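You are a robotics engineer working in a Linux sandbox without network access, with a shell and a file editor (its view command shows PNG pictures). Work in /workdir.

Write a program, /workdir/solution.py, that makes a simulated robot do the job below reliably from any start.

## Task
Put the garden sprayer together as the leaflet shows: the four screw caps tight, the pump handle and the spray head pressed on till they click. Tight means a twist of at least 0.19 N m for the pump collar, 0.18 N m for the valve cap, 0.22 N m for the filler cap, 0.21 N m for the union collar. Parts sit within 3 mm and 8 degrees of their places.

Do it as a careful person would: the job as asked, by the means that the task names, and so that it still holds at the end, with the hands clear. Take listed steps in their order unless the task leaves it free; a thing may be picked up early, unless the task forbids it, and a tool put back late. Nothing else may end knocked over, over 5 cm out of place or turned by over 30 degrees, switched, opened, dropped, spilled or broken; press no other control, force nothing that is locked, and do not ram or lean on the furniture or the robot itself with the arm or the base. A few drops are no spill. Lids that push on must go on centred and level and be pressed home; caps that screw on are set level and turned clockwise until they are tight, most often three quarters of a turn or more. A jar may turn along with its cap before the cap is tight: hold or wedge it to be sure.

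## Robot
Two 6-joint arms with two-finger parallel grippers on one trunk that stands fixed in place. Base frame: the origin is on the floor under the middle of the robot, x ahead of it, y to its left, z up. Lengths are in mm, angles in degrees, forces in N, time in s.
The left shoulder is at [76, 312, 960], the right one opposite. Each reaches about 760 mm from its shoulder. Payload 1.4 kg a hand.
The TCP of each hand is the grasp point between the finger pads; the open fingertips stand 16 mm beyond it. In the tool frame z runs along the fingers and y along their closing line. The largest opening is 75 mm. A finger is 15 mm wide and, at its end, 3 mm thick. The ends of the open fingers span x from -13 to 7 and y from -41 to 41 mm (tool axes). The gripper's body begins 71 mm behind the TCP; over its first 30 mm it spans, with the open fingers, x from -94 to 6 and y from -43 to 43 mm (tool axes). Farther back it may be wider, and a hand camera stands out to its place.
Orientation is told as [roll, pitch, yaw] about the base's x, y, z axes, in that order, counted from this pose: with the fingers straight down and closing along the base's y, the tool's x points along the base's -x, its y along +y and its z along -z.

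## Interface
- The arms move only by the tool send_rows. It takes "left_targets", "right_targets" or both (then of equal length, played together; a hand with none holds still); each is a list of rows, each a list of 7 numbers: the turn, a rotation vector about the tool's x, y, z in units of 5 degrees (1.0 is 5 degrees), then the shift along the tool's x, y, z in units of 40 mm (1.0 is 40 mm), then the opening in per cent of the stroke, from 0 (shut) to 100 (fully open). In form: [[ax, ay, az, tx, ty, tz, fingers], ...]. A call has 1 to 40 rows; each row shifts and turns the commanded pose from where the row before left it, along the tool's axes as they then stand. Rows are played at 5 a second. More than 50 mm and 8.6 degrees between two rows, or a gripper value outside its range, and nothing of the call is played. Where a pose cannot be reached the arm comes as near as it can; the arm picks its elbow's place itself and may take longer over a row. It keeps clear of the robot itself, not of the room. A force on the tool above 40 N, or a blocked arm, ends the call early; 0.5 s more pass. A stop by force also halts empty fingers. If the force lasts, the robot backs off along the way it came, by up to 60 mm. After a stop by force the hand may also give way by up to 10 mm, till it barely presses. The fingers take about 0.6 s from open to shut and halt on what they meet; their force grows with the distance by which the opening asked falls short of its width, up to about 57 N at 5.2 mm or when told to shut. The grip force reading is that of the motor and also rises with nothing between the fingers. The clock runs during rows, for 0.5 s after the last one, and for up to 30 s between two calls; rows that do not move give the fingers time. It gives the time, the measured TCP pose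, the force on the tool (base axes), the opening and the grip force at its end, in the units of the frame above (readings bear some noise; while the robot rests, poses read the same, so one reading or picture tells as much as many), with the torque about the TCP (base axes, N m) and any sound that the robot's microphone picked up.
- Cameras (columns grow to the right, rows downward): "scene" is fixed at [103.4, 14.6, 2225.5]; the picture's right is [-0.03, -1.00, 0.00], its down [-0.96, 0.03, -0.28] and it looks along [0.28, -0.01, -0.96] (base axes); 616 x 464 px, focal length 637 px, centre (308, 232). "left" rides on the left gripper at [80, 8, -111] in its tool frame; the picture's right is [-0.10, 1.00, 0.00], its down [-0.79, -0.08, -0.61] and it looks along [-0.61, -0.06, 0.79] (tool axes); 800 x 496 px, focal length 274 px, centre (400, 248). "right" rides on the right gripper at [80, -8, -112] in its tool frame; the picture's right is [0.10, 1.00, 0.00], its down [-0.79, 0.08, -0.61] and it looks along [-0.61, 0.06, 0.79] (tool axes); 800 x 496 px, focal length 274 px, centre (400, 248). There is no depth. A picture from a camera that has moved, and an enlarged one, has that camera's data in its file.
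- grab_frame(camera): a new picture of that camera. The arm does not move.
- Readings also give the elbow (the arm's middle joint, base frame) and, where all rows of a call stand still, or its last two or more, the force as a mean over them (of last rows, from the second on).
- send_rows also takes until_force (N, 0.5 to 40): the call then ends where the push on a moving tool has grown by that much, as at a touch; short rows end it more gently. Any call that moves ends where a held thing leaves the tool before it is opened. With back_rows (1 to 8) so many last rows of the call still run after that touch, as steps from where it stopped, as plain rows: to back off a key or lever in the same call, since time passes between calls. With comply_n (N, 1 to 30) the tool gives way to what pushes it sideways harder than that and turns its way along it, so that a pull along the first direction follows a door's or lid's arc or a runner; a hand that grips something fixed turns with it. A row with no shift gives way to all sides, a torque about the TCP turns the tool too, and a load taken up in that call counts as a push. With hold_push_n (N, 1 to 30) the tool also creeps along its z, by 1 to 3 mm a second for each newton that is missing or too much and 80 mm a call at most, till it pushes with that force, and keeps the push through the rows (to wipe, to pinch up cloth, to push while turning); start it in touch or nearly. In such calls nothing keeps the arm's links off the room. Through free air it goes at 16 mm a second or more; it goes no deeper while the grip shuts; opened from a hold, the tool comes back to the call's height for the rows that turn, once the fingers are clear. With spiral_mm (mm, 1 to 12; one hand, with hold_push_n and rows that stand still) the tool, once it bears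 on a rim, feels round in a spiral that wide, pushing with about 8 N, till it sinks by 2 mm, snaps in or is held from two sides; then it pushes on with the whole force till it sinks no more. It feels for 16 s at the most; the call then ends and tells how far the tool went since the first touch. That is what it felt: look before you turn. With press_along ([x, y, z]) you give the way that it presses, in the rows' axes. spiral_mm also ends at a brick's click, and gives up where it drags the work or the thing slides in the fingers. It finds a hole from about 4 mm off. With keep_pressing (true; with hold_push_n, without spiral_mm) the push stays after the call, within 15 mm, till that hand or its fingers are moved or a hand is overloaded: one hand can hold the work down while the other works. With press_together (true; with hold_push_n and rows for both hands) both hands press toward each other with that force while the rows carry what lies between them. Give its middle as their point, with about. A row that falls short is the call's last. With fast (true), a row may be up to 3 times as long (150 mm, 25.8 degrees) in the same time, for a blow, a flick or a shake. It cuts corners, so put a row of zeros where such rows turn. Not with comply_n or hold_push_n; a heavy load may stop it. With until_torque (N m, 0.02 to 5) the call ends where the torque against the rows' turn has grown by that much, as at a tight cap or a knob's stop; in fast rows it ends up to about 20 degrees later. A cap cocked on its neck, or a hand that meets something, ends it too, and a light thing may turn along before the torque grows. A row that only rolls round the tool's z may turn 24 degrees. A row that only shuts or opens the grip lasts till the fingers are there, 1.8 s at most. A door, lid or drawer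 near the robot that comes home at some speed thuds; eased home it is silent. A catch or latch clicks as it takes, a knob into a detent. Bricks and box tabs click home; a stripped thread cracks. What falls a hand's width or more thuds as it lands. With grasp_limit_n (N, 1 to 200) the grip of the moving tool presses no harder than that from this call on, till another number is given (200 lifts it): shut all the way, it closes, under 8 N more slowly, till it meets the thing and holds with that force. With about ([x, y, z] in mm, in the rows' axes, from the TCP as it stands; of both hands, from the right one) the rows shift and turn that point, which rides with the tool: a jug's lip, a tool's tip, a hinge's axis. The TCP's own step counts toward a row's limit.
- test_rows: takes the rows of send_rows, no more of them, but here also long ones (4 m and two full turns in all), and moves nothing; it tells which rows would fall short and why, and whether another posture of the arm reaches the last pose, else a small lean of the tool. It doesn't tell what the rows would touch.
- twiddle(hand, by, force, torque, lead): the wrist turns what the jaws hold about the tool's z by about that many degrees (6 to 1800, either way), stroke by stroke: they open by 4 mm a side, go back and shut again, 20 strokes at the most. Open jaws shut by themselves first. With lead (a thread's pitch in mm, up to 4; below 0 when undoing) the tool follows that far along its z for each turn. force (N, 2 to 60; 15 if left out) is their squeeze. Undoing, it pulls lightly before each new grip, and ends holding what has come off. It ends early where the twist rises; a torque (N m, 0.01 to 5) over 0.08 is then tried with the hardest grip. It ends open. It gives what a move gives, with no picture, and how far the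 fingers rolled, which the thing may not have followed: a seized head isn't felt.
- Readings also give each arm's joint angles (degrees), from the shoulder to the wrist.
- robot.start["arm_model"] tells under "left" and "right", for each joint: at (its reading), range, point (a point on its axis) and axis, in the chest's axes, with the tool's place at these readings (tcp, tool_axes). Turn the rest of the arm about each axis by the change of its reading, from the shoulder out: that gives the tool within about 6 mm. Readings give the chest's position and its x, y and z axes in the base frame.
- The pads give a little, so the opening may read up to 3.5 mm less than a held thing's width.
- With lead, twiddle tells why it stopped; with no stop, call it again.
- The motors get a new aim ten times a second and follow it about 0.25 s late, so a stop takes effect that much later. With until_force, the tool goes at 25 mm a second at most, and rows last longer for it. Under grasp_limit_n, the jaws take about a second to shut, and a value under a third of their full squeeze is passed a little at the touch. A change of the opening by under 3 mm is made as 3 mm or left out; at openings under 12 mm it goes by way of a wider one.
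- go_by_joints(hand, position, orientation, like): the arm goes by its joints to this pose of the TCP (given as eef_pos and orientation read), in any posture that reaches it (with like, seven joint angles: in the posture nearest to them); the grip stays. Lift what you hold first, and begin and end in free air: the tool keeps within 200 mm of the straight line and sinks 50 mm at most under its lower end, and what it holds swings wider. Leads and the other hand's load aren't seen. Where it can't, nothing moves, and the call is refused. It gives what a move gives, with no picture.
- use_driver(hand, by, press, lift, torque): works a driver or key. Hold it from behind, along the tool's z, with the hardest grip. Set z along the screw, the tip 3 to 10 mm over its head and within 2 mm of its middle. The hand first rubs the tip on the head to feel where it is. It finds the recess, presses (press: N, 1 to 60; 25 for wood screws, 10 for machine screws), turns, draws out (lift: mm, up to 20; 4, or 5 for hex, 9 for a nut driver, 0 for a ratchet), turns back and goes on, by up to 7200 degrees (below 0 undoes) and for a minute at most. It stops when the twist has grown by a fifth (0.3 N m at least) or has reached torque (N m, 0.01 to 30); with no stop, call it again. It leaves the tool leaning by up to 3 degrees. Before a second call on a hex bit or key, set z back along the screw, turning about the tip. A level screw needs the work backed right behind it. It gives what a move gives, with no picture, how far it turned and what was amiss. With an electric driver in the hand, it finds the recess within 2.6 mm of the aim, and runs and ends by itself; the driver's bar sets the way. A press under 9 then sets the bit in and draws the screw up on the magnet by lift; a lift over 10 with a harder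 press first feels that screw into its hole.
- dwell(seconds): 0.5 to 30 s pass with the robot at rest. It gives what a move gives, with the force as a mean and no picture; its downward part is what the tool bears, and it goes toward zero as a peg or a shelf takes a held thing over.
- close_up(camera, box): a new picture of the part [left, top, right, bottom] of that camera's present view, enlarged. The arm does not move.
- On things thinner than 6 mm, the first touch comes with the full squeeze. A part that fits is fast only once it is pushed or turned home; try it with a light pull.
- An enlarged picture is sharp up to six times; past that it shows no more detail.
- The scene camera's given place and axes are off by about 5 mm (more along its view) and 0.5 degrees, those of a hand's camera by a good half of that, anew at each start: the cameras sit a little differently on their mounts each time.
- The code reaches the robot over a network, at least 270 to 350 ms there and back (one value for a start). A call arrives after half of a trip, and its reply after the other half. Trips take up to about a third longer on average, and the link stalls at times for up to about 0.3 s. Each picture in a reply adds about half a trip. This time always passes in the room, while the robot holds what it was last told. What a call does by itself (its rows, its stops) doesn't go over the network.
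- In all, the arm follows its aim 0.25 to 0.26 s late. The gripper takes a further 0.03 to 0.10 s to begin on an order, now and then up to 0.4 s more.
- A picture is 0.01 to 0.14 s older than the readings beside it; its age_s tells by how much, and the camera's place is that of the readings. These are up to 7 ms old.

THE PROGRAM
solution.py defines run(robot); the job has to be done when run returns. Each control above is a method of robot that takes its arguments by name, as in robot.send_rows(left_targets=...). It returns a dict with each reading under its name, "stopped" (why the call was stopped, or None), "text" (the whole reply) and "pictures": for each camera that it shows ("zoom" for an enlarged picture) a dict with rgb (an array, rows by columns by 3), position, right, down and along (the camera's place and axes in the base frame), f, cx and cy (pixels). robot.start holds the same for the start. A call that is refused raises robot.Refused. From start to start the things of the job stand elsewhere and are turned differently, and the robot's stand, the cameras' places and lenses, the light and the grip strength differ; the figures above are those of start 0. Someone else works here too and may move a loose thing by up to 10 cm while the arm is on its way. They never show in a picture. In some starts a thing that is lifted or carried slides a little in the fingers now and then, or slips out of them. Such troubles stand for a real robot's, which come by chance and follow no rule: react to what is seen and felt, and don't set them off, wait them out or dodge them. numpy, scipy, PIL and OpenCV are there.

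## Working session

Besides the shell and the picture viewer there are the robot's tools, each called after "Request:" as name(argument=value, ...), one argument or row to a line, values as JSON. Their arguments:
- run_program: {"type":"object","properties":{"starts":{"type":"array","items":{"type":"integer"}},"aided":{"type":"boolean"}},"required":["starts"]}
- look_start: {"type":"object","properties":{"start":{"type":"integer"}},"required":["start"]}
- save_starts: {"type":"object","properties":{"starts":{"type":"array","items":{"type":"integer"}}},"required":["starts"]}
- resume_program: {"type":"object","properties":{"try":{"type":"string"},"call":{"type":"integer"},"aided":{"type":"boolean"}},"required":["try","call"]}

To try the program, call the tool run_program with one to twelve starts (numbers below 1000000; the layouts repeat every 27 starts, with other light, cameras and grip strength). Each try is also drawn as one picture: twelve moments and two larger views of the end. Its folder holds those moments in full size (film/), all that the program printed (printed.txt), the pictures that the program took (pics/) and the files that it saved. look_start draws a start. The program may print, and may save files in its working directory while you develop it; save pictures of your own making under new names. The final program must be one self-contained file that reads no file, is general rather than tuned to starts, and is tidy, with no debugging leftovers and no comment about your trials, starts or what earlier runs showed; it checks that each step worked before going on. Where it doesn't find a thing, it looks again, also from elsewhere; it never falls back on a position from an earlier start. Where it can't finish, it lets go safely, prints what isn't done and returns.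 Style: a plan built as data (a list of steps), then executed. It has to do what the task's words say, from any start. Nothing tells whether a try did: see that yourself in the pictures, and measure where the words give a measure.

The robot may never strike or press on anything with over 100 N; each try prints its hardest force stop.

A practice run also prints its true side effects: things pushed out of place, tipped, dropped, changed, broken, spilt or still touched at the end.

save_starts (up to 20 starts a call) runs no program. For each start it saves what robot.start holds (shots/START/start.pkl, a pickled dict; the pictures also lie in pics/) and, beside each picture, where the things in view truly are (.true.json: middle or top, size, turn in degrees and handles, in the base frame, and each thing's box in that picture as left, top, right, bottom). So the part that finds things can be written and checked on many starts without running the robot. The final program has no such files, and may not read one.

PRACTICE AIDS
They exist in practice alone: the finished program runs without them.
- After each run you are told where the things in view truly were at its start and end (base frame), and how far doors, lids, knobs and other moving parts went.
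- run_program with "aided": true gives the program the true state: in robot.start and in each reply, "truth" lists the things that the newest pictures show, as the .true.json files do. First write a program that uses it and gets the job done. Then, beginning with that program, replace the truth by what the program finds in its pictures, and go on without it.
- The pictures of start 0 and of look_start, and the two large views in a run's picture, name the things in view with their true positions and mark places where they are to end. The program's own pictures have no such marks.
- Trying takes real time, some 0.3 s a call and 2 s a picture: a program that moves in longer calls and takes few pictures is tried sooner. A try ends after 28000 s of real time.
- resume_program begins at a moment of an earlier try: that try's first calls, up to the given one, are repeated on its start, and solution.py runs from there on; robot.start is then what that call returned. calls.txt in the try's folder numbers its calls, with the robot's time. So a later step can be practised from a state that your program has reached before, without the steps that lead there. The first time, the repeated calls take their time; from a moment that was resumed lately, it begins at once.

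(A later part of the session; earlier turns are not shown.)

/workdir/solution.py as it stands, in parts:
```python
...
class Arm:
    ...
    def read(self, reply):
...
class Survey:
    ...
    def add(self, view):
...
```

```bash
cd /workdir && sed -n 2100,2600p solution.py
```

```text
    def scan(self, survey, target, field, earlier, across=False):
        """Takes a view with the nearer arm, or with the one across the bench."""
        arm = self.cell.arms[int((target[1] < 0) != across)]
        for arm in (arm, self.cell.other(arm)):
            try:
                return survey.add(self.cell.scan(arm, target, field, earlier))
            except Trouble as trouble:
                self.cell.park(arm)

    def sweep(self, survey, need, cover):
        """Takes views of the ground where it has been seen least."""
        need = need * self.ground.open
        for _ in range(10):
            lack = self.ground.blur(np.minimum(need, np.maximum(cover - survey.cover, 0)), 35)
            target = self.ground.points[np.argmax(lack * self.ground.open)]
            if lack.max() < 0.12:
                return
            earlier = [view for view in survey.views if view.sees(target[None] + 9 * UP, survey.things)[0]]
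            self.scan(survey, target + 12 * UP, 320, earlier)
            need = need * np.where(self.ground.near(target, 70), 0.4, 1)

    def inspect(self, survey, part, target):
        """Takes two close views of a place; near the bench's middle, one with each arm."""
        first = len(survey.views)
        for across in (False, abs(target[1]) < 100):
            self.scan(survey, target, 3 * part.size + 70, survey.views[first:], across)

    def taken(self, inspected=(), part=None):
        """The cells on which known parts lie, or where a part has been looked for in vain."""
        cells = [self.ground.under(p, 7) for p in self.cell.parts.values() if p.state == "loose"]
        cells += [self.ground.near(spot, part.size + 8) for p, spot in inspected if p is part]
        return np.any(cells + [~self.ground.open], axis=0)

    def accept(self, survey, last, count, inspected):
        """Takes the best findings for true, while they are sure or have been seen from near. Tells the other likely ones."""
        while True:
            findings, taken, before = [], self.taken(), len(self.lost())
            for part in self.lost():
                place = part.pose
                spots = [spot for p, spot in inspected[-1:] if COLOURS[p.name] == COLOURS[part.name]]
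                findings += survey.findings(part, last[part], spots + survey.spots(part, taken, count))
                part.pose = place
            claimed, likely = [], []
            for finding in sorted(findings, key=lambda f: -f.evidence):
                part, centre = finding.part, apply(finding.pose, finding.part.middle)
                if any(other is part or np.linalg.norm(middle - centre) < 15 for other, middle in claimed):
                    continue
                claimed.append((part, centre))
                if self.clashes(part, finding.pose):
                    continue
                if finding.sure or finding.fair and survey.closely(part, centre):
                    place = survey.black_cap(part, finding.pose) if part.name == "filler cap" else finding.pose
                    part.pose, part.state, part.placed = self.settled(part, place), "loose", True
                    survey.things.append(part)
                elif finding.likely:
                    likely.append(finding)
            if len(self.lost()) in (0, before):
                return likely

    def clashes(self, part, place):
        """Whether a part in this pose would lie deep inside another, in a neck or the leaflet's prop, or under the table."""
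        skin = apply(place, part.skin)
        others = [(other, 1.5) for other in self.cell.parts.values() if other.state == "loose"]
        others += [(named(self.cell.bench, "prop"), 1.5), (named(self.cell.bench, "necks"), -1.0)]
        return skin[:, 2].min() < TABLE - 4 or any(np.mean(other.distance(skin, 3.0) < near) > 0.3 for other, near in others)

    def settled(self, part, place):
        """A pose as found, made to lie on the ground where that is level."""
        part.pose = place
        if part.reversible and part.axis[2] < 0:
            part.pose = part.reversed(place)
        levels = self.ground.points[self.ground.under(part, 3), 2]
        if len(levels) and np.ptp(levels) < 1 and part.round:
            for rest in part.rests:
                wanted = unit(part.axis * [1, 1, 0]) * np.sqrt(max(1 - rest[2, 2] ** 2, 0)) + UP * rest[2, 2]
                laid = part.laid(rot(swing(part.axis, wanted)) @ part.pose[:3, :3], np.array([*part.centre[:2], levels[0]]))
                if angle_between(part.axis, wanted) < 7 and abs(apply(laid, part.middle)[2] - part.centre[2]) < 3:
                    return laid
        return part.pose


# --------------------------------------------------------------------------------------
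# Choosing grasps
# --------------------------------------------------------------------------------------

# The cylinders by which a part may be held: radius, lower and upper end.
GRIPS = {
    "sieve": [(17.1, 34.3, 43), (13.1, 2, 34)], "seal": [(20.3, 0, 12)], "pin": [(3, 6, 47)],
    "dip tube": [(11, 86.8, 99), (5, 20, 84)], "spring": [(6.2, 0, 19.7)],
    "barrel": [(22.9, 84.2, 92.8), (16.2, 2.2, 84)], "riser": [(5.5, 14, 61)], "rod": [(4.9, 95, 139), (4.9, 12, 95)],
    "bush": [(18.9, 8.3, 17)], "filler cap": [(21.95, 0, 22.7)], "valve cap": [(15.9, 0, 25)],
    "union collar": [(16.45, 0, 31.4)], "pump collar": [(28.85, 0, 41.8)], "handle": [(21.95, 19.1, 26.1)],
    "head": [(13, 0, 39)],
}
NOZZLE_GRIP = (6.05, 15, 50)
TILTS = (-90, -75, -60, -45, -30, -15, 0, 10, 20, 28, 35, 42, 50, 60, 70, 80, 90)
YAWS = np.arange(0, 360, 10.0)
# How far a hand rises for each mm that it draws back along its fingers.
LIFTS = (0.6, 0.0, 10.0)


def spun(degrees):
    """Turns about z, as an array of poses."""
    poses = np.tile(np.eye(4), (np.size(degrees), 1, 1))
    poses[:, :3, :3] = rot(np.outer(np.radians(degrees), UP))
    return poses


def pose_shifts(shifts):
    """What must be added to poses to shift them."""
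    added = np.zeros(np.shape(shifts)[:-1] + (4, 4))
    added[..., :3, 3] = shifts
    return added


def placed_balls(balls, tools):
    """The centres of balls that ride on each of the tools."""
    return balls[:, :3] @ np.swapaxes(tools[:, :3, :3], 1, 2) + tools[:, None, :3, 3]


class Grasp:
    """Poses of the tool on a part that differ only by their turn round the cylinder that is held."""

    def __init__(self, part, zone, cylinder, tilt, height, depth):
        radius, low, high = cylinder
        axes = tool_axes(0, tilt)
        self.part, self.zone, self.first = part, zone, pose(UP * height - depth * axes[:, 2], axes)
        self.width, self.point = 2 * radius, apply(zone, UP * height)
        self.lean = angle_between(self.zone[:3, :3] @ axes[:, 2], -UP) if zone[2, 2] > 0.9 else 180.0
        line = np.arange(low, high, 0.5) - height
        x, z = line * axes[2, 0], depth + line * axes[2, 2]
        pad = (z < 15) & (z > -12) & (x < 7) & (x > np.minimum(z - 21, -6))
        self.touch = 0.5 * pad.sum()
        hidden_foot = (radius < 8) * max(11 - height - line[pad].min(initial=0), 0)
        self.cost = 6 / max(min(self.touch, 16), 0.1) + abs(tilt - 28) / 100 + (depth - 8) / 20 + hidden_foot / 15

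    @cached_property
    def tools(self):
        return self.zone @ spun(YAWS) @ self.first

    @cached_property
    def fits(self):
        """For each turn, whether the shut hand meets nothing else of the part."""
        balls = hand_balls(self.width)
        centres = placed_balls(balls, self.tools[:1] if self.part.round else self.tools)
        rooms = self.part.distance(apply(self.part.pose, centres.reshape(-1, 3)), np.tile(balls[:, 3], len(centres)))
        return np.resize((rooms.reshape(len(centres), -1) - balls[:, 3]).min(1) > -0.5, len(YAWS))


@lru_cache(maxsize=None)
def grasps_of(part):
    zones = [(np.eye(4), cylinder) for cylinder in GRIPS[part.name]] + [(NOZZLE_PLACE, NOZZLE_GRIP)] * (not part.round)
    if not part.reversible:
        zones += [(zone @ pose(UP * (low + high), np.diag([1.0, -1, -1])), (radius, low, high))
                  for zone, (radius, low, high) in zones]
    grasps = []
    for zone, (radius, low, high) in zones:
        heights = high + np.array([5, 3.5, 2, 0, -2, -4, -7, -11, -16, -24, -32])
        grasps += [Grasp(part, zone, (radius, low, high), tilt, height, depth) for tilt in TILTS
                   for height in heights[heights > low + 2]
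                   for depth in ((8, 11, 13.5, 16) if abs(tilt) >= 45 and radius < 14 else (8,))]
    return sorted((grasp for grasp in grasps if grasp.touch >= 4.5), key=lambda grasp: grasp.cost)


# How an arm takes a part or leaves it: the way back leads to free air, and the hand has room to
# turn clockwise by the sweep.
Stop = namedtuple("Stop", "cost arm site tool opening back sweep")


def cheapest(stops):
    return min(filter(None, stops), key=lambda stop: stop.cost, default=None)


class Site:
    """A pose in which a part rests, and from which it can be lifted straight up by the rise.

    The hand needs more room there, by the share of doubt of each mm from its fingertips, and less
    by the leeway.
    """

    def __init__(self, cell, part, place, rise, cost=0.0, doubt=0.0, leeway=0.0):
        self.cell, self.part, self.place, self.rise, self.cost = cell, part, place, rise, cost
        self.doubt, self.leeway, self.known = doubt, leeway, {}

    def stops(self, arm, grasp):
        """The Stop, or None, for each turn of a grasp."""
        if (arm, grasp) not in self.known:
            before, self.part.pose = self.part.pose, self.place
            self.known[arm, grasp] = self.find_stops(arm, grasp)
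            self.part.pose = before
        return self.known[arm, grasp]

    def room(self, arm, tools, shift, opening, without=()):
        postures, slack = arm.postures(tools + pose_shifts(shift))
        rooms = self.cell.clearance(arm, postures, opening, None, without, True, 14.0, self.doubt)
        return np.where(slack > 3, rooms + self.leeway, -1)

    def dimness(self, arm, tools, point):
        """How far other things come into the hand camera's line of sight to a point, or it faces away from the landmarks."""
        eyes = (tools @ arm.mount)[:, :3, 3]
        line = (eyes + np.linspace(0.2, 0.8, 8)[:, None, None] * (point - eyes)).reshape(-1, 3)
        rooms = np.min([thing.distance(line, 10.0) for thing in self.cell.things(self.part)], axis=0)
        facing = np.sum(unit(point - eyes) * unit([100, 0, TANK_TOP] - eyes), 1)
        return np.clip(1 - rooms.reshape(-1, len(tools)).min(0) / 10, 0, 1) + np.clip(0.6 - facing, 0, 0.5)

    def find_stops(self, arm, grasp):
        tools, stops, balls = self.place @ grasp.tools, [None] * len(YAWS), hand_balls(grasp.width)
        centres = placed_balls(balls, tools)
        floor = np.where((centres[..., 0] > BOARD_X[0]) & (np.abs(centres[..., 1]) < BOARD_Y[1]), BOARD, TABLE)
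        left = (tools[:, 2, 2] < 0.3) & ((centres[..., 2] - balls[:, 3] - floor).min(1) > 1 - self.leeway)
        if not left.any():
            return stops
        postures, slack = arm.postures(tools)
        slack = np.minimum(slack, arm.postures(shifted(tools, UP * self.rise))[1])
        left &= slack > 7
        rooms, own = np.zeros(len(tools)), [self.part]
        if left.any():
            rooms[left] = self.room(arm, tools[left], np.zeros(3), grasp.width, own)
        if not (rooms > 1).any():
            return stops
        rooms, dimness = rooms * grasp.fits, self.dimness(arm, tools, apply(self.place, grasp.point))
        for play in (6.0, 3.5):
            opening, near = min(grasp.width + 2 * play, STROKE), rooms * [stop is None for stop in stops]
            for share, without in ((0, ()), (0.4, own), (1, own)):
                left = near > 1
                if left.any():
                    near[left] = np.minimum(near[left], self.room(arm, tools[left], UP * self.rise * share, opening, without))
            for lift in LIFTS:
                backs, least = 45 * unit(lift * UP - tools[:, :3, 2]), near * [stop is None for stop in stops]
                for share in (0.12, 0.3, 0.5, 0.75, 1):
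                    left, far = least > 1, np.zeros(len(tools))
                    if left.any():
                        far[left] = self.room(arm, tools[left], backs[left] * share, opening)
                    least = np.minimum(least, far)
                for i in np.nonzero((least > 1) & (far > 3))[0]:
                    cost = (0.8 / min(least[i], 4) + 3 / min(slack[i], 25) + 1 / min(far[i], 12) + 0.6 / play
                            + max(75 - postures[i, 2], 0) / 70 + abs(postures[i, 4]) / 300 + abs(postures[i, 5]) / 600)
                    stops[i] = Stop(cost + 0.6 * dimness[i] + self.cost, arm, self, tools[i], opening, backs[i], 0.0)
        return stops


def strokes(stops):
    """Stops from which the hand can go on clockwise through the stops of the next turns."""
    for first, stop in enumerate(stops):
        run = []
        while len(run) < 13 and stops[first - len(run)]:
            run.append(stops[first - len(run)])
            if len(run) > 3:
                cost = np.mean([s.cost for s in run]) / 2 + max(s.cost for s in run) / 2 + 4 / (len(run) - 1)
                yield stop._replace(cost=cost, opening=min(s.opening for s in run), sweep=YAWS[len(run) - 1])


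class Planner:
    """Its plans are a grasp and a stop at each of some sites."""

    LEAST_COST = 0.55

    def __init__(self, cell, ground):
        self.cell, self.ground = cell, ground

    def best(self, part, routes, most_lean=180.0, stroking=False):
        """The best plan that leads through the sites of one of the routes, or None.

        The most lean is that of the tool from the part's axis.
        """
        best = np.inf, None
        for grasp in grasps_of(part):
            for arm, sites in ((arm, sites) for sites in routes for arm in self.cell.arms):
                if (grasp.cost + sum(self.LEAST_COST + site.cost for site in sites) > best[0]
                        or grasp.lean > most_lean or not all(any(s.stops(arm, grasp)) for s in sites)):
                    continue
                stops = [site.stops(arm, grasp) for site in sites]
                stops = [strokes(stops[0])] if stroking else stops
                for choice in [list(map(cheapest, stops))] if part.round else zip(*stops):
                    cost = grasp.cost + sum(stop.cost for stop in choice) if all(choice) else np.inf
                    if cost < best[0]:
                        best = cost, (grasp, *choice)
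        return best[1]

    def starts(self, part, leeway):
        """The sites that stand for a loose part's pose."""
        for rise in (28, 45, 60, 80, 105):
            skin = apply(part.pose, part.skin) + UP * (rise - 10)
            if all(thing.distance(skin, 3.0).min() > 2 for thing in self.cell.things(part)):
                break
        places = [part.pose] + [part.reversed(part.pose)] * part.reversible
        return [Site(self.cell, part, place, rise, leeway=leeway) for place in places]

    def rests(self, part, turns=None, lift=0.0):
        """Sites at which a part can be laid down, upright or on its side, at the board's most open spots."""
        points = self.ground.points[::7]
        x, y, z = points.T
        points = points[(z == BOARD) & (x > BOARD_X[0] + 50) & (x < -40) & (np.abs(y) < BOARD_Y[1] - 50)]
        rooms = np.min([thing.distance(points + 9 * UP, 90.0) for thing in self.cell.things(part)
                        if thing.name not in ("board", "table")], axis=0)
        spots = [points[np.argmax(rooms * (side * points[:, 1] > 60))] for side in (1, -1)]
        sites = []
        for rest in turns or [turn for turn in part.rests if -0.2 < turn[2, 2] < 0.5 or turn[2, 2] > 0.99]:
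            headings = YAWS[:1] if part.round and abs(rest[2, 2]) > 0.99 else YAWS[::3]
            sites += [Site(self.cell, part, part.laid(turn[:3, :3] @ rest, spot + UP * lift), 28)
                      for spot in spots for turn in spun(headings)]
        return [site for site in sites if all(
            thing.distance(apply(site.place, part.outposts) + 4 * UP, 3.0).min() > 2 for thing in self.cell.things(part))]

    def put_down(self, arm):
        """A stop at which an arm can let go of what it holds, on the board or as near above it as may be."""
        part, grasp = arm.load, arm.grasp
        held = int(np.argmin([gap(tool, inv(arm.in_hand))[1] for tool in grasp.tools]))
        for lift in (0, 12, 30, 60):
            for turns in (None, part.rests + [part.pose[:3, :3]]):
                stops = [site.stops(arm, grasp) for site in self.rests(part, turns, lift)]
                stop = cheapest(cheapest(each) if part.round else each[held] for each in stops)
                if stop:
                    return stop
        raise Trouble(f"there is no place for the {part.name}")

    def staging(self, part, starts, goals):
        """A plan that lays a part down so that it can be taken to a goal or, failing that, otherwise."""
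        stray = []
        for rest in self.rests(part):
            plan = self.best(part, [(start, rest) for start in starts])
            if plan and self.best(part, [(goal, rest) for goal in goals]):
                return plan
            stray += [plan] * bool(plan)
        return stray[self.cell.random.integers(len(stray))] if stray else None


# --------------------------------------------------------------------------------------
# Taking, carrying and watching parts
# --------------------------------------------------------------------------------------


def on_neck(neck, height):
    return np.array([*NECKS[neck], height])


def yaw_of(place):
    return float(np.degrees(np.arctan2(place[1, 0], place[0, 0])))


class Hands:
    SOFT_SQUEEZE = 12

    def __init__(self, robot):
        self.cell = Cell(robot)
        self.finder = Finder(self.cell)
        self.planner = Planner(self.cell, self.finder.ground)

    def prepare(self):
        cell, views = self.cell, []
        for arm in cell.arms:
            cell.park(arm)
        for arm in cell.arms:
            views += cell.calibrate(arm)
            cell.park(arm)
        self.finder.search(self.finder.lost(), views)

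    def find(self, part):
        for _ in range(2):
            if part.state == "lost":
                self.finder.search([part])
        if part.state == "lost":
            raise Impasse(f"the {part.name} isn't found")

    # ---- holding

    def strays(self, arm, part, spread):
        """The ways in which an arm's camera may find a resting part off its place: the spring only across its sight."""
        if part.state == "fitted" and part.round:
            return part.play()
        heading = 0.0 if part.round and abs(part.axis[2]) > 0.99 else 0.7 * spread
        sight = axis_pose(part.centre, part.centre - arm.camera[:3, 3])
        shifts, axes = ([spread, spread, 0], sight) if part.name == "spring" else ([spread, spread, 0.7], None)
        return np.hstack([twists(part.centre, shifts, 0, axes), twists(part.centre, 0, [0.3, 0.3, heading])])

    def reach(self, part, stop):
        """Brings the open fingers round a part, looking at it before and after. Tells the tool's pose."""
        cell, arm = self.cell, stop.arm
        hold, expected = inv(part.pose) @ stop.tool, part.pose
        cell.travel(arm, shifted(stop.tool, stop.back), opening=stop.opening)
        cell.orient(arm)
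        for spread in (3.0, 1.0):
            before = part.pose
            fit = cell.observe([(arm, part.centre, 2.6 * part.size + 25)], [(part, self.strays(arm, part, spread))])
            if not fit.shows(part) or np.linalg.norm(part.centre - apply(expected, part.middle)) > 7:
                part.pose = before
                if spread > 1 and not part.trusted:
                    part.lose()
                    raise Trouble(f"the {part.name} isn't where it was")
            if spread > 1:
                arm.way_out = stop
                arm.approach(part.pose @ hold, 10 * unit(stop.back), within=1.2, tries=2)
        if gap(arm.tool, part.pose @ hold)[0] > 1.4:
            arm.approach(part.pose @ hold, 10 * unit(stop.back), within=1.2, tries=3)
        part.trusted = False
        return part.pose @ hold

    def close(self, arm, part, width, squeeze):
        """Shuts the fingers on a part. The soft seal gives way to half its width, at once or as it is lifted."""
        least, most = (0.3 * width, width) if part.soft else (width - 4.5, width + 1.5)
        arm.grip(0, grasp_limit_n=self.SOFT_SQUEEZE if part.soft else squeeze)
        if not max(least, 1.5) < arm.opening < most:
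            part.lose()
            raise Trouble(f"the fingers don't hold the {part.name}")

    def take(self, part, grasp, stop, squeeze=30):
        arm = stop.arm
        grasp.cost += 0.1  # If the part has to be taken again, another grasp gets its chance.
        self.reach(part, stop)
        self.close(arm, part, grasp.width, squeeze)
        arm.take(part, grasp)

    def pick(self, part, grasp, stop):
        arm, part.pose = stop.arm, stop.site.place
        self.cell.park(self.cell.other(arm))
        self.take(part, grasp, stop)
        arm.way_out, lifted = None, shifted(arm.tool, UP * stop.site.rise)
        if part.soft and arm.opening > 0.55 * grasp.width:
            # Fingers that are held to a force would not follow as it gives way.
            arm.grip(0.42 * grasp.width, grasp_limit_n=200)
            arm.slide(shifted(arm.tool, 10 * UP), 3.0)
            arm.grip(0, grasp_limit_n=self.SOFT_SQUEEZE)
        if arm.slide(lifted, 6.0):
            arm.way_out = stop
            self.withdraw(arm)
            part.lose()
            raise Trouble(f"the {part.name} doesn't come free")

    def withdraw(self, arm):
        """Opens the fingers and takes them away from the place where they are."""
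        stop, arm.way_out, arm.grasp = arm.way_out, None, None
        if arm.load:
            arm.unload()
        arm.grip(stop.opening)
        arm.slide(shifted(arm.tool, stop.back), 7.0)

    def back_off(self, arm):
        """Opens fingers that have lost their part, as they may have shut on another, and leaves by the roomiest way."""
        def room(back):
            postures, slack = arm.postures([shifted(arm.tool, back * share) for share in (0.2, 0.4, 0.7, 1)])
            return np.minimum(self.cell.clearance(arm, postures), 8).sum() - 100 * (slack.min() < 0)

        grasp, arm.grasp = arm.grasp, None
        arm.grip(min(grasp.width + 9, STROKE))
        if self.cell.clearance(arm, arm.angles)[0] < 15:
            arm.slide(shifted(arm.tool, max((45 * unit(lift * UP - arm.tool[:3, 2]) for lift in LIFTS), key=room)), 7.0)

    def slips(self, arm, scale):
        """The ways in which a held part may have moved in the fingers."""
        pads = apply(arm.tool, [0, 0, 8])
        return twists(pads, np.array([1.5, 0.4, 1.5]) * scale, np.array([1.2, 3, 1.2]) * scale, arm.tool)

    def lay_down(self, stop):
        """Puts the held part on the board; it is then looked for anew."""
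        cell, arm, part = self.cell, stop.arm, stop.arm.load
        cell.travel(arm, shifted(stop.tool, UP * stop.site.rise))
        cell.orient(arm)
        before = arm.in_hand
        if not cell.observe([(arm, part.centre, 2.6 * part.size + 25)], [(part, self.slips(arm, 1.5))]).shows(part):
            arm.hold(arm.tool @ before)
        balls = hand_balls(arm.opening)
        lowest = min(apply(stop.tool @ arm.in_hand, part.skin)[:, 2].min(),
                     np.min(apply(stop.tool, balls[:, :3])[:, 2] - balls[:, 3]) - 1)
        arm.approach(shifted(stop.tool, UP * (BOARD + 0.3 - lowest)), 9 * UP, within=1.5, tries=2)
        arm.way_out = stop
        self.withdraw(arm)

    def free_hand(self, arm):
        """After a step has gone wrong, leaves the hand empty and in free air."""
        if arm.way_out:
            self.withdraw(arm)
        elif arm.load:
            part, foot = arm.load, arm.load.pose[:3, 3]
            if part.near_home():
                arm.slide(shifted(arm.tool, UP * max(part.clear_height + 10 - foot[2], 0)), 5.0)
            self.cell.park(self.cell.other(arm))
            self.lay_down(self.planner.put_down(arm))
        elif arm.grasp:
            self.back_off(arm)

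    # ---- watching

    def post_watcher(self, arm, tools, part, place, height):
        """Takes the other arm to where it sees a part from the side, and its neck at a height.

        The working arm is to go through the tool poses; at the first, the part is at the place.
        """
        cell, watcher = self.cell, self.cell.other(arm)
        postures = arm.postures(np.array(tools))[0]
        busy = arm.balls(postures, STROKE).reshape(-1, 4)
        across = unit(np.cross(UP, place[:3, 3] - (tools[0] @ arm.mount)[:3, 3]))

        def cost(sight, distance, postures):
            return 1.2 * (1 - np.abs(sight @ across)) + np.abs(sight[:, 2] + 0.4) + distance / 600

        hiding = cell.things(part) + arm.blinds(postures[0], arm.opening)
        ring = (part.radius + 3) * spun(YAWS[::3])[:, :3, 0] + [*place[:2, 3], height + 4]
        sights = np.vstack([apply(place, part.outposts[:24]), ring])
        cell.travel(watcher, cell.viewpoint(watcher, sights.mean(0), cost, keep_off=(busy, hiding), sights=sights))
        cell.orient(watcher)
```

```bash
cd /workdir && sed -n 2600,3061p solution.py
```

```text
    def orient(self):
        for arm in self.cell.arms:
            self.cell.orient(arm)

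    def watch(self, part, sought):
        """Looks with both cameras at a part on or over its neck."""
        low, high = part.home[:3, 3] * [1, 1, 0] + 835 * UP, apply(part.pose, UP * part.height)
        field = max(105.0, np.linalg.norm(high - low) + 30)
        return self.cell.observe([(arm, (low + high) / 2, field) for arm in self.cell.arms], sought)

    def sight(self, arm, guide=None, scale=0.5):
        """Finds the held part, and the guide that it is to go onto."""
        part = arm.load
        for scale in (scale, 2.0, 4.0):
            before, sought = arm.in_hand, [(part, self.slips(arm, scale))]
            if guide:
                guide.pose = guide.home
                sought.append((guide, 1.3 * guide.play()))
            fit = self.watch(part, sought)
            if fit.shows(part):
                if guide and fit.support(guide)[0] < 0.3 and fit.support(guide)[1] > 30:
                    guide.lose()
                    raise Trouble(f"the {guide.name} isn't in its place")
                return
            arm.hold(arm.tool @ before)
            self.orient()
        raise Trouble(f"the {part.name} isn't seen in the hand")

    def measure(self, part):
        """Finds a part that has been let go on its neck."""
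        expected = part.pose
        for scale in (1.0, 2.5):
            part.pose = expected
            ways = twists(part.centre, np.array([1, 1, 2.5]) * scale, np.array([2, 2, 0 if part.round else 3]) * scale)
            fit = self.watch(part, [(part, ways)])
            if fit.shows(part):
                return
            self.orient()
        part.pose = expected
        part.lose()
        raise Trouble(f"the {part.name} isn't seen on its neck")


# --------------------------------------------------------------------------------------
# The kinds of step. Heights are those of a part's foot above the floor.
# --------------------------------------------------------------------------------------


class Insert:
    """Sets a part into or onto a neck, down to its seat.

    On the way it passes gates: heights at which it must be in line with a guide (a fitted part)
    or else with the neck. It is let go at its seat, or at the height of release if there is one.
    It counts as jammed when it holds the arm back by the lag. A tight part is pushed to its seat
    with a force.
    """

    def __init__(self, part, neck, seat, gates, release=None, above=None, yaw=0.0, lag=11.0, force=0):
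        self.part, self.neck, self.seat, self.gates, self.yaw = part, neck, seat, gates, yaw
        self.release, self.above, self.lag, self.force = release or seat, above or gates[0][0], lag, force

    def __str__(self):
        return f"fit the {self.part}"

    def brief(self, part):
        """Tells the part where it belongs, and at which heights it is clear of its neck and may catch."""
        part.home = pose(on_neck(self.neck, self.seat))
        part.clear_height, part.catch_height = self.above, self.gates[0][0]

    def done(self, part):
        return part.state == "fitted"

    def seated(self, part):
        off = part.pose[:3, 3] - on_neck(self.neck, self.seat)
        slack = 2.5 if part.name == "spring" or self.force or off[2] < -1.5 else 1.0
        return (np.hypot(*off[:2]) < 2.2 * slack and -13 < off[2] < 1.4 * slack
                and angle_between(part.axis, UP) < 3.5 * slack)

    def do(self, hands, part):
        hands.find(part)
        if part.threaded and not self.seated(part):
            part.lose()
            raise Trouble(f"the {part.name} isn't seen on its thread")
        if part.amiss or not self.seated(part):
            part.amiss = False
            self.bring(hands, part)
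        if part.state == "loose" and self.seated(part):
            part.home = pose(on_neck(self.neck, self.seat)) @ spun(yaw_of(part.pose))[0]
            sunk = self.seat - part.pose[2, 3]
            part.pose = shifted(part.home, -UP * sunk * (sunk > 1.5))
            part.state, part.known = "fitted", True

    def plan(self, planner, part, goals):
        """A plan that takes the part to one of the goals or else to a better place on the board."""
        for leeway in (0.0, 1.2):
            starts = planner.starts(part, leeway)
            plan = (planner.best(part, [(start, goal) for goal in goals for start in starts])
                    or planner.staging(part, starts, goals))
            if plan:
                return plan
        part.lose()
        raise Trouble(f"the {part.name} can't be grasped")

    def bring(self, hands, part):
        cell, rise = hands.cell, self.above - self.release + 12
        goals = [Site(cell, part, pose(on_neck(self.neck, self.release)) @ spun(self.yaw + turn)[0], rise + 5, abs(turn) / 300)
                 for turn in ([0] if part.round else sorted(range(-150, 181, 30), key=abs))]
        grasp, pick, put = self.plan(hands.planner, part, goals)
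        arm = put.arm
        hands.pick(part, grasp, pick)
        if put.site not in goals:
            return hands.lay_down(put)
        cell.travel(arm, shifted(put.tool, UP * rise))
        cell.orient(arm)
        tools = [shifted(put.tool, shift) for shift in (UP * (rise - 9), UP * rise, 0 * UP, put.back)]
        hands.post_watcher(arm, tools, part, tools[0] @ arm.in_hand, self.gates[-1][0])
        self.lower(hands, arm)
        if self.force:
            self.push_on(hands, arm)
        arm.way_out = put
        hands.withdraw(arm)
        part.state = "loose"
        if not self.force:
            part.pose = shifted(part.pose, UP * (self.seat - part.pose[2, 3]))
        hands.measure(part)

    def push_on(self, hands, arm):
        arm.grip(0, grasp_limit_n=200)
        for force in self.force + np.array([0, 2, 4]):
            arm.press(force, self.seat + 1)
            hands.sight(arm)
            if arm.load.pose[2, 3] < self.seat + 3:
                return
        raise Trouble(f"the {self.part} doesn't slide on")

    def spot(self, cell, guide):
        """What the part is to be centred on: the top of a guide, or else the neck."""
        if guide is None:
            return on_neck(self.neck, 0)
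        return apply(cell.parts[guide].pose, UP * cell.parts[guide].height) * [1, 1, 0]

    def lowest(self, cell, arm, spot):
        """The height at which to let the part go, as it sits in the hand."""
        for height in self.release + np.array([-0.3, 1, 2.5, 4]):
            postures, slack = arm.postures(arm.upright_at(spot, height)[None])
            if slack[0] > 1 and cell.clearance(arm, postures, without=[arm.load], alone=True)[0] > -0.5:
                return height
        raise Trouble(f"the {self.part} sits badly in the hand")

    def lower(self, hands, arm):
        """Takes the held part down through its gates and, unless it is a tight one, on to where it is let go."""
        cell, part = hands.cell, arm.load
        hands.sight(arm, cell.parts.get(self.gates[0][1]), 1.5)
        for _ in range(4):
            self.lowest(cell, arm, on_neck(self.neck, 0))
            self.line_up(hands, arm)
            if all(self.pass_gate(hands, arm, *gate) for gate in self.gates) and (self.force or self.sink(cell, arm)):
                return
            arm.slide(shifted(arm.tool, UP * (self.above + 6 - part.pose[2, 3])), 5.0)
        raise Trouble(f"the {self.part} doesn't go in")

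    def sink(self, cell, arm):
        """Goes down in growing stages. A part that jams shows by holding the soft arm back."""
        spot, stage = self.spot(cell, self.gates[-1][1]), 6.0
        height, lowest = arm.load.pose[2, 3], self.lowest(cell, arm, spot)
        while True:
            height, stage = lowest if height - stage < lowest + 2 else height - stage, stage * 1.4
            tool = arm.upright_at(spot, height)
            arm.slide(tool, 4.0, touching=True)
            if arm.load.pose[2, 3] > max(height + 3.5, lowest + 6):
                arm.wiggle(tool, 1.5)
            if arm.load.pose[2, 3] > max(height + self.lag, lowest + 6):
                return False
            if height == lowest:
                return True

    def line_up(self, hands, arm):
        cell, guide = hands.cell, self.gates[0][1]
        for _ in range(4):
            arm.hover(self.spot(cell, guide), self.above + 3)
            hands.sight(arm, cell.parts.get(guide))
            miss = np.linalg.norm((arm.load.pose[:3, 3] - self.spot(cell, guide))[:2])
            if miss < 0.9 and angle_between(arm.load.axis, UP) < 1.3:
                return

    def pass_gate(self, hands, arm, height, guide):
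        part, spot = arm.load, self.spot(hands.cell, guide)
        if part.pose[2, 3] > height + 12:
            arm.hover(spot, height + 3)
        depth = max(height - 5, self.seat - 1)
        tool = arm.upright_at(spot, depth)
        arm.slide(tool, 2.5, touching=True)
        for radius in (2.0, 3.2, None):
            hands.sight(arm)
            lean = angle_between(part.axis, UP)
            if part.pose[2, 3] < height - 0.4 * (height - depth) and lean < 3:
                return True
            if radius is None or lean > 4:
                return False
            arm.wiggle(tool, radius)


class Fasten:
    """A step that makes a part fast which has been set on its neck."""

    def __init__(self, part, neck, home):
        self.part, self.neck, self.home = part, neck, home

    def done(self, part):
        return part.state == "fitted" and part.fast

    def attend(self, hands, part, stop, turn):
        """Brings the arms to where one can take the part and turn it, and the other can watch."""
        cell, arm = hands.cell, stop.arm
        tools = [turned(stop.tool, np.radians(angle) * UP, on_neck(self.neck, 0))
                 for angle in np.linspace(0, turn, 2 + int(abs(turn) / 20))] + [shifted(stop.tool, stop.back)]
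        cell.park(cell.other(arm))
        cell.travel(arm, tools[-1], opening=stop.opening)
        hands.post_watcher(arm, tools, part, part.pose, part.pose[2, 3] - 4)


class Screw(Fasten):
    """Turns a cap clockwise, stroke by stroke, till it is tight at its home height.

    Tight is a twist that has risen above that of free turning: once by the sure torque, or twice
    running by the stopping torque. Both are more than any of the caps needs.
    """

    PITCH, FRICTION = 3.0, 0.55
    STOPPING_TORQUE, SURE_TORQUE, SLIPPING_TORQUE, CATCHING_TORQUE = 0.25, 0.35, 0.55, 0.35

    def __str__(self):
        return f"screw the {self.part} tight"

    def plan(self, hands, part):
        for doubt in (0.07, 0.02):
            site = Site(hands.cell, part, pose(on_neck(self.neck, self.home)), 12, doubt=doubt)
            plan = hands.planner.best(part, [[site]], most_lean=61, stroking=True)
            if plan:
                return plan
        raise Trouble(f"there is no room to turn the {self.part}")

    def do(self, hands, part):
        part.pose = pose(on_neck(self.neck, part.pose[2, 3]))
        grasp, stop = self.plan(hands, part)
        stop = stop._replace(tool=shifted(stop.tool, UP * (part.pose[2, 3] - self.home)))
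        self.attend(hands, part, stop, -stop.sweep)
        hands.reach(part, stop)
        part.known = False
        self.tighten(hands, part, stop._replace(tool=shifted(stop.tool, -UP * stop.tool[2, 3] + UP * grasp.first[2, 3])))
        hands.withdraw(stop.arm)
        part.pose = part.home = pose(on_neck(self.neck, self.home))
        part.fast = part.known = True

    def tighten(self, hands, part, stop):
        """The stop's tool is that for a cap with its foot on the floor."""
        squeeze = self.SLIPPING_TORQUE / (2 * self.FRICTION * part.radius / 1000)
        start, total, jams, twists_ = part.home[2, 3], 0.0, 0, [0.1]
        for count in range(60):
            press = 0.5 if part.pose[2, 3] < start - 1.0 else 2.0 + total / 400
            turn, twist = self.stroke(hands, part, stop, squeeze, 0, stop.sweep, press)
            stop = self.swing_back(part, stop, turn)
            rise = twist - np.median(twists_)
            hard = rise > self.STOPPING_TORQUE
            total, jams, twists_ = total + turn, (jams + 1) * hard, twists_ + [twist] * (not hard)
            above = self.follow(hands, part, -turn, hard or count % 3 == 0) - self.home
            part.threaded = part.pose[2, 3] < start - 1.5
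            if rise > self.SURE_TORQUE and above < 0.9 or jams > 1 and above < 2.5:
                return
            if above < 0.4:
                squeeze *= 1.1
            if jams > 2:
                self.turn_back(hands, part, stop, 1.3 * squeeze, start)
                raise Trouble(f"the {self.part} binds on its thread")
            if total > 700 and part.pose[2, 3] > start - 0.7:
                part.state, part.amiss = "loose", True
                break
        raise Trouble(f"the {self.part} doesn't take its thread")

    def follow(self, hands, part, turn, look):
        """The cap's height after an anticlockwise turn: by the thread's pitch, or by a look at it."""
        height = np.clip(part.pose[2, 3] + self.PITCH * turn / 360, self.home, part.home[2, 3] + 1)
        part.pose = pose(on_neck(self.neck, height))
        if look:
            fit = hands.watch(part, [(part, twists(part.centre, [0.5, 0.5, 1.2], [0.7, 0.7, 0]))])
            if fit.support(part)[0] < 0.3:
                hands.measure(part)
            part.pose = pose(on_neck(self.neck, part.pose[2, 3] if fit.shows(part) else height))
        return part.pose[2, 3]

    def turn_back(self, hands, part, stop, squeeze, start):
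        """Unscrews the cap to where its thread begins, and leaves it there."""
        for _ in range(2 + int(360 * (start - part.pose[2, 3]) / self.PITCH / stop.sweep)):
            self.stroke(hands, part, stop, squeeze, stop.sweep, 0, 0.0)
            self.follow(hands, part, stop.sweep, True)
        part.threaded = False

    def stroke(self, hands, part, stop, squeeze, first, last, press):
        """Turns the cap with one grip, and a little on if the torque rises. Tells the turn and the torque."""
        arm, spot = stop.arm, on_neck(self.neck, 0)
        start = shifted(stop.tool, UP * part.pose[2, 3])
        pressed = shifted(start, -UP * press)
        if first:
            arm.play(arm.swing_round(start, spot, 0, first) + [None])
        hands.close(arm, part, 2 * part.radius, squeeze)
        limit = dict(until_torque=self.STOPPING_TORQUE) if last > first else {}
        halted = arm.play(arm.swing_round(pressed, spot, first, last, self.PITCH), touching=True, **limit)
        turn, twist = -np.degrees(twist_between(start, arm.tool)[5]), min(arm.twist(spot), 0.2)
        if halted and turn < stop.sweep - 14:
            arm.play(arm.swing_round(pressed, spot, turn, turn + 14, self.PITCH) + [None], touching=True)
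            turn, twist = -np.degrees(twist_between(start, arm.tool)[5]), arm.twist(spot)
        arm.grip(stop.opening)
        return turn, twist

    def swing_back(self, part, stop, turn):
        """Takes the open hand back for the next stroke. If it catches on the way, the strokes get shorter."""
        arm, spot = stop.arm, on_neck(self.neck, 0)
        start = shifted(stop.tool, UP * part.pose[2, 3])
        if not arm.play(arm.swing_round(start, spot, turn, 0) + [None], until_torque=self.CATCHING_TORQUE):
            return stop
        caught = -np.degrees(twist_between(start, arm.tool)[5])
        clear = np.clip(caught + 15, 0, stop.sweep)
        arm.play(arm.swing_round(start, spot, caught, clear) + [None])
        turn = -np.radians(clear) * UP
        arm.way_out = stop._replace(tool=turned(stop.tool, turn, spot), back=rot(turn) @ stop.back, sweep=stop.sweep - clear)
        if arm.way_out.sweep < 20:
            raise Trouble(f"the hand catches on something beside the {self.part}")
        return arm.way_out


class Press(Fasten):
    """Turns a part to its heading, if it has one, and presses it on till it clicks."""

    MOST_FORCE = 25

    def __init__(self, part, neck, home, yaw=None):
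        super().__init__(part, neck, home)
        self.yaw = yaw

    def __str__(self):
        return f"press the {self.part} on"

    def turn_left(self, part):
        return 0.0 if self.yaw is None else wrap(self.yaw - yaw_of(part.pose))

    def plan(self, hands, part):
        """A grasp and a stop, and how far the part can be turned with them."""
        wanted, spot = self.turn_left(part), on_neck(self.neck, 0)
        low = shifted(part.pose, UP * (self.home - part.pose[2, 3]))
        for lean, turn in ((lean, wanted / share) for lean in (51, 71) for share in (1, 2, 3, 5)):
            sites = [Site(hands.cell, part, turned(low, np.radians(angle) * UP, spot), 12)
                     for angle in np.linspace(0, turn, 1 + int(np.ceil(abs(turn) / 25)))]
            plan = hands.planner.best(part, [sites], most_lean=lean)
            if plan:
                first = plan[1]._replace(tool=part.pose @ inv(low) @ plan[1].tool)
                return plan[0], first, plan[-1], turn
        raise Trouble(f"there is no room to press the {self.part}")

    def do(self, hands, part):
        part.pose = pose(on_neck(self.neck, part.pose[2, 3])) @ spun(yaw_of(part.pose))[0]
        grasp, stop, last, turn = self.plan(hands, part)
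        arm, spot = stop.arm, on_neck(self.neck, 0)
        self.attend(hands, part, stop, turn)
        hands.take(part, grasp, stop, squeeze=200)
        for _ in range(3):
            arm.play(arm.swing_round(arm.tool, spot, 0, -turn) + [None], touching=True)
            arm.way_out = last
            hands.sight(arm)
            turn = self.turn_left(part)
            if not 2 < abs(turn) < 15:
                break
        if abs(turn) < 4 and not part.clicked:
            arm.press(self.MOST_FORCE, self.home - 9)
        hands.withdraw(arm)
        part.state = "loose"
        hands.measure(part)
        part.state, part.known = "fitted", True
        part.clicked &= part.pose[2, 3] < self.home + 2.5
        part.fast = part.clicked and abs(self.turn_left(part)) < 5.5


# --------------------------------------------------------------------------------------
# The plan, in the leaflet's order
# --------------------------------------------------------------------------------------

PLAN = [
    Insert("sieve", "filler", 818.8, [(853.0, None)]),
    Insert("seal", "pump", 852.0, [(855.0, None)]),
    Insert("pin", "valve", 840.2, [(855.0, None)], release=843.0),
    Insert("dip tube", "union", 769.3, [(855.0, None)]),
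    Insert("spring", "valve", 846.2, [(888.2, "pin")], release=857.0, lag=3.5),
    Insert("barrel", "pump", 780.3, [(864.0, "seal"), (852.0, None)]),
    Insert("riser", "union", 858.4, [(868.4, "dip tube")]),
    Insert("rod", "pump", 784.3, [(873.0, "barrel")]),
    Insert("bush", "pump", 865.1, [(924.3, "rod"), (873.0, "barrel")]),
    Insert("filler cap", "filler", 851.2, [(861.8, "sieve")]),
    Screw("filler cap", "filler", 842.4),
    Insert("valve cap", "valve", 853.0, [(866.2, "pin")], above=888.2),
    Screw("valve cap", "valve", 844.3),
    Insert("union collar", "union", 852.9, [(892.3, "riser"), (868.4, "riser")], above=920.7),
    Screw("union collar", "union", 843.8),
    Insert("pump collar", "pump", 852.9, [(885.3, "rod"), (873.2, "barrel")], above=924.3),
    Screw("pump collar", "pump", 844.0),
    Insert("head", "union", 910.0, [(920.7, "riser")], yaw=-90.0, force=12),
    Press("head", "union", 902.8, yaw=-90.0),
    Insert("handle", "pump", 909.8, [(924.3, "rod")]),
    Press("handle", "pump", 908.4),
]
TRIES, KNOCKS = 9, 3


def left_to_do(hands):
    return [step for step in PLAN if not step.done(hands.cell.parts[step.part])]


def clear_hands(hands):
    for arm in hands.cell.arms:
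        for _ in range(3):
            try:
                hands.free_hand(arm)
                hands.cell.orient(arm)
                break
            except Trouble as trouble:
                print(trouble)


def carry_out(hands):
    """Does the first step that isn't done, again and again, till none is left or one keeps failing."""
    tries = dict.fromkeys(PLAN, 0)
    while left_to_do(hands):
        step = left_to_do(hands)[0]
        tries[step] += 1
        if tries[step] > TRIES or hands.cell.knocks > KNOCKS or any(arm.load for arm in hands.cell.arms):
            return
        try:
            step.do(hands, hands.cell.parts[step.part])
        except Trouble as trouble:
            print(f"{step}: {trouble}")
            clear_hands(hands)
            if isinstance(trouble, Impasse):
                return


def run(robot):
    try:
        hands = Hands(robot)
        for step in PLAN:
            if isinstance(step, Insert):
                step.brief(hands.cell.parts[step.part])
        hands.prepare()
    except Trouble as trouble:
        print(f"Nothing is done: {trouble}")
        return
    carry_out(hands)
    for arm in hands.cell.arms:
        try:
            hands.cell.park(arm)
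        except Trouble as trouble:
            print(trouble)
    left = left_to_do(hands)
    print("Not done: " + "; ".join(map(str, left)) if left else "The sprayer is put together.")
```

```bash
cd /workdir && cp solution.py /tmp/solution_before_tidy.py && cat dev/build.py && cat dev/ed.py && awk 'length>120 {print FNR": "$0}' solution.py && grep -n -A2 -E "as (refusal|trouble):" src/[a-m]_*.py | cut -c1-170 && python - <<'E'
import ast,collections,re
src=open('solution.py').read()
t=ast.parse(src)
defs=set()
for n in ast.walk(t):
    if isinstance(n,(ast.FunctionDef,ast.ClassDef)): defs.add(n.name)
    if isinstance(n,ast.Name) and isinstance(n.ctx,ast.Store): defs.add(n.id)
    if isinstance(n,ast.Attribute) and isinstance(n.ctx,ast.Store): defs.add(n.attr)
loads=collections.Counter()
for n in ast.walk(t):
    if isinstance(n,ast.Name) and isinstance(n.ctx,ast.Load): loads[n.id]+=1
    if isinstance(n,ast.Attribute) and isinstance(n.ctx,ast.Load): loads[n.attr]+=1
print('never loaded:',sorted(d for d in defs if not loads[d]))
for f in ast.walk(t):
    if isinstance(f,ast.FunctionDef):
        used={n.id for n in ast.walk(f) if isinstance(n,ast.Name) and isinstance(n.ctx,ast.Load)}
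        st={n.id for n in ast.walk(f) if isinstance(n,ast.Name) and isinstance(n.ctx,ast.Store)}|{a.arg for a in f.args.args}|{h.name for h in ast.walk(f) if isinstance(h,ast.ExceptHandler) and h.name}
        un=st-used-{'_','self'}
        if un: print(f.name,f.lineno,un)
E
```

```text
"""Joins the modules in src into one file."""
import glob,re,sys
out=sys.argv[1] if len(sys.argv)>1 else '/workdir/solution.py'
head=open('/workdir/src/head.txt').read()
bodies=[]
for f in sorted(glob.glob('/workdir/src/[a-m]_*.py')):
    lines=[l for l in open(f).read().split('\n') if not l.rstrip().endswith('#D') and not re.match(r'(from \S+ import|import )',l)]
    bodies.append('\n'.join(lines).strip('\n'))
s=head+'\n'+'\n\n\n'.join(bodies)+'\n'
s=re.sub(r'\n{4,}','\n\n\n',s)
compile(s,out,'exec')
assert 'log(' not in s.replace('np.log(','') and 'draw(' not in s.replace('withdraw(','') and 'S[' not in re.sub(r'[A-Z_]S\[','',s)
open(out,'w').write(s);print(out,s.count('\n'),'lines')
def sub(f,a,b,n=1):
    f='/workdir/'+f;s=open(f).read(); assert a in s,(f,a); open(f,'w').write(s.replace(a,b,n))
def cut(f,a,b,new):
    f='/workdir/'+f;s=open(f).read();i=s.index(a);j=s.index(b,i) if b else len(s);open(f,'w').write(s[:i]+new+s[j:])
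383:         return self.name == "spring" and np.linalg.norm(np.diff(view.project(apply(self.pose, [0 * UP, UP]))[0], axis=0)) > 2
867:     """Room for the hands to keep out of: the robot's stand and shoulders, and what lies on the tables beside the board."""
1029:             + [block((-96, 9), (-44, 44), (-90, -65)), post(-44, 0, 31, -200, -88), block((0, 100), (-18, 18), (-140, -116))])
1342:         tool = pose([*start[:2, 3] + steer[:2], min(self.tool[2, 3], start[2, 3]) - sink], rot(steer[3:]) @ start[:3, :3])
1362:             reply = self.robot.close_up(camera=self.side, box=frame) if frame else self.robot.grab_frame(camera=self.side)
1580:                    @ rot(np.column_stack([random.uniform(-0.12, 0.12, count) - raised, random.uniform(-0.3, 0.3, count), 0 * dip])))
1617:         plays = [([t for t in self.bench if t.name not in ("tank", "necks")], twists(UP * BOARD, [0.7, 0.7, 0], [0, 0, 0.3]))]
1669:         cameras = [([view] + [arm.load] * bool(arm.load), twists(view.eye, 0.7, 0.15)) for arm, view in zip(arms, views)]
1687:                 return novelty + np.abs(sight[:, 2] + 0.75) + np.abs(distance - 330) / 300 + np.maximum(0.4 - sight[:, 0], 0)
1798:         cells = np.clip(np.rint((points - self.points[0])[..., :2] / self.PITCH).astype(int), 0, np.subtract(self.shape, 1))
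1841:         weight = seen * np.minimum(view.f / np.linalg.norm(sight, axis=1) / 1.3, 1) * np.minimum(unit(sight)[:, 2] / 0.6, 1)
1871:         worth = [view.sees(around, self.things).mean() * view.f / np.linalg.norm(view.eye - spot) for view in self.views]
1980:         return max(finding, self.judge(part, part.reversed(finding.pose), views, True), key=lambda found: found.evidence)
2073:             self.inspect(survey, part, apply(part.home, UP * part.height) if part.near_home() else spot + UP * min(part.size / 2, 15))
2092:         """Accepts what has been found. A part that has strayed, and is only likely somewhere, gets a closer look there."""
2134:         """Takes the best findings for true, while they are sure or have been seen from near. Tells the other likely ones."""
2160:         """Whether a part in this pose would lie deep inside another, in a neck or the leaflet's prop, or under the table."""
2164:         return skin[:, 2].min() < TABLE - 4 or any(np.mean(other.distance(skin, 3.0) < near) > 0.3 for other, near in others)
2175:                 laid = part.laid(rot(swing(part.axis, wanted)) @ part.pose[:3, :3], np.array([*part.centre[:2], levels[0]]))
2298:         """How far other things come into the hand camera's line of sight to a point, or it faces away from the landmarks."""
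2326:                     near[left] = np.minimum(near[left], self.room(arm, tools[left], UP * self.rise * share, opening, without))
2402:             thing.distance(apply(site.place, part.outposts) + 4 * UP, 3.0).min() > 2 for thing in self.cell.things(part))]
2706:         goals = [Site(cell, part, pose(on_neck(self.neck, self.release)) @ spun(self.yaw + turn)[0], rise + 5, abs(turn) / 300)
2850:         self.tighten(hands, part, stop._replace(tool=shifted(stop.tool, -UP * stop.tool[2, 3] + UP * grasp.first[2, 3])))
2925:         arm.way_out = stop._replace(tool=turned(stop.tool, turn, spot), back=rot(turn) @ stop.back, sweep=stop.sweep - clear)
src/g_arm.py:221:        except self.robot.Refused as refusal:
src/g_arm.py-222-            log("resync refused", refusal)  #D
src/g_arm.py-223-            return
--
src/i_find.py:382:            except Trouble as trouble:
src/i_find.py-383-                log("scan", trouble)  #D
src/i_find.py-384-                self.cell.park(arm)
--
src/m_plan.py:44:            except Trouble as trouble:
src/m_plan.py-45-                print(trouble)
src/m_plan.py-46-
--
src/m_plan.py:59:        except Trouble as trouble:
src/m_plan.py-60-            print(f"{step}: {trouble}")
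src/m_plan.py-61-            log("TROUBLE", step, ":", trouble)  #D
--
src/m_plan.py:74:    except Trouble as trouble:
src/m_plan.py-75-        print(f"Nothing is done: {trouble}")
src/m_plan.py-76-        return
--
src/m_plan.py:81:        except Trouble as trouble:
src/m_plan.py-82-            print(trouble)
src/m_plan.py-83-    left = left_to_do(hands)
never loaded: ['_', '__len__', '__str__', 'triangles']
edges 353 {'eye'}
resync 1250 {'refusal'}
calibrate 1681 {'attempt'}
add 1819 {'total'}
scan 2100 {'trouble'}
cost 1707 {'postures'}
cost 2592 {'postures'}
```

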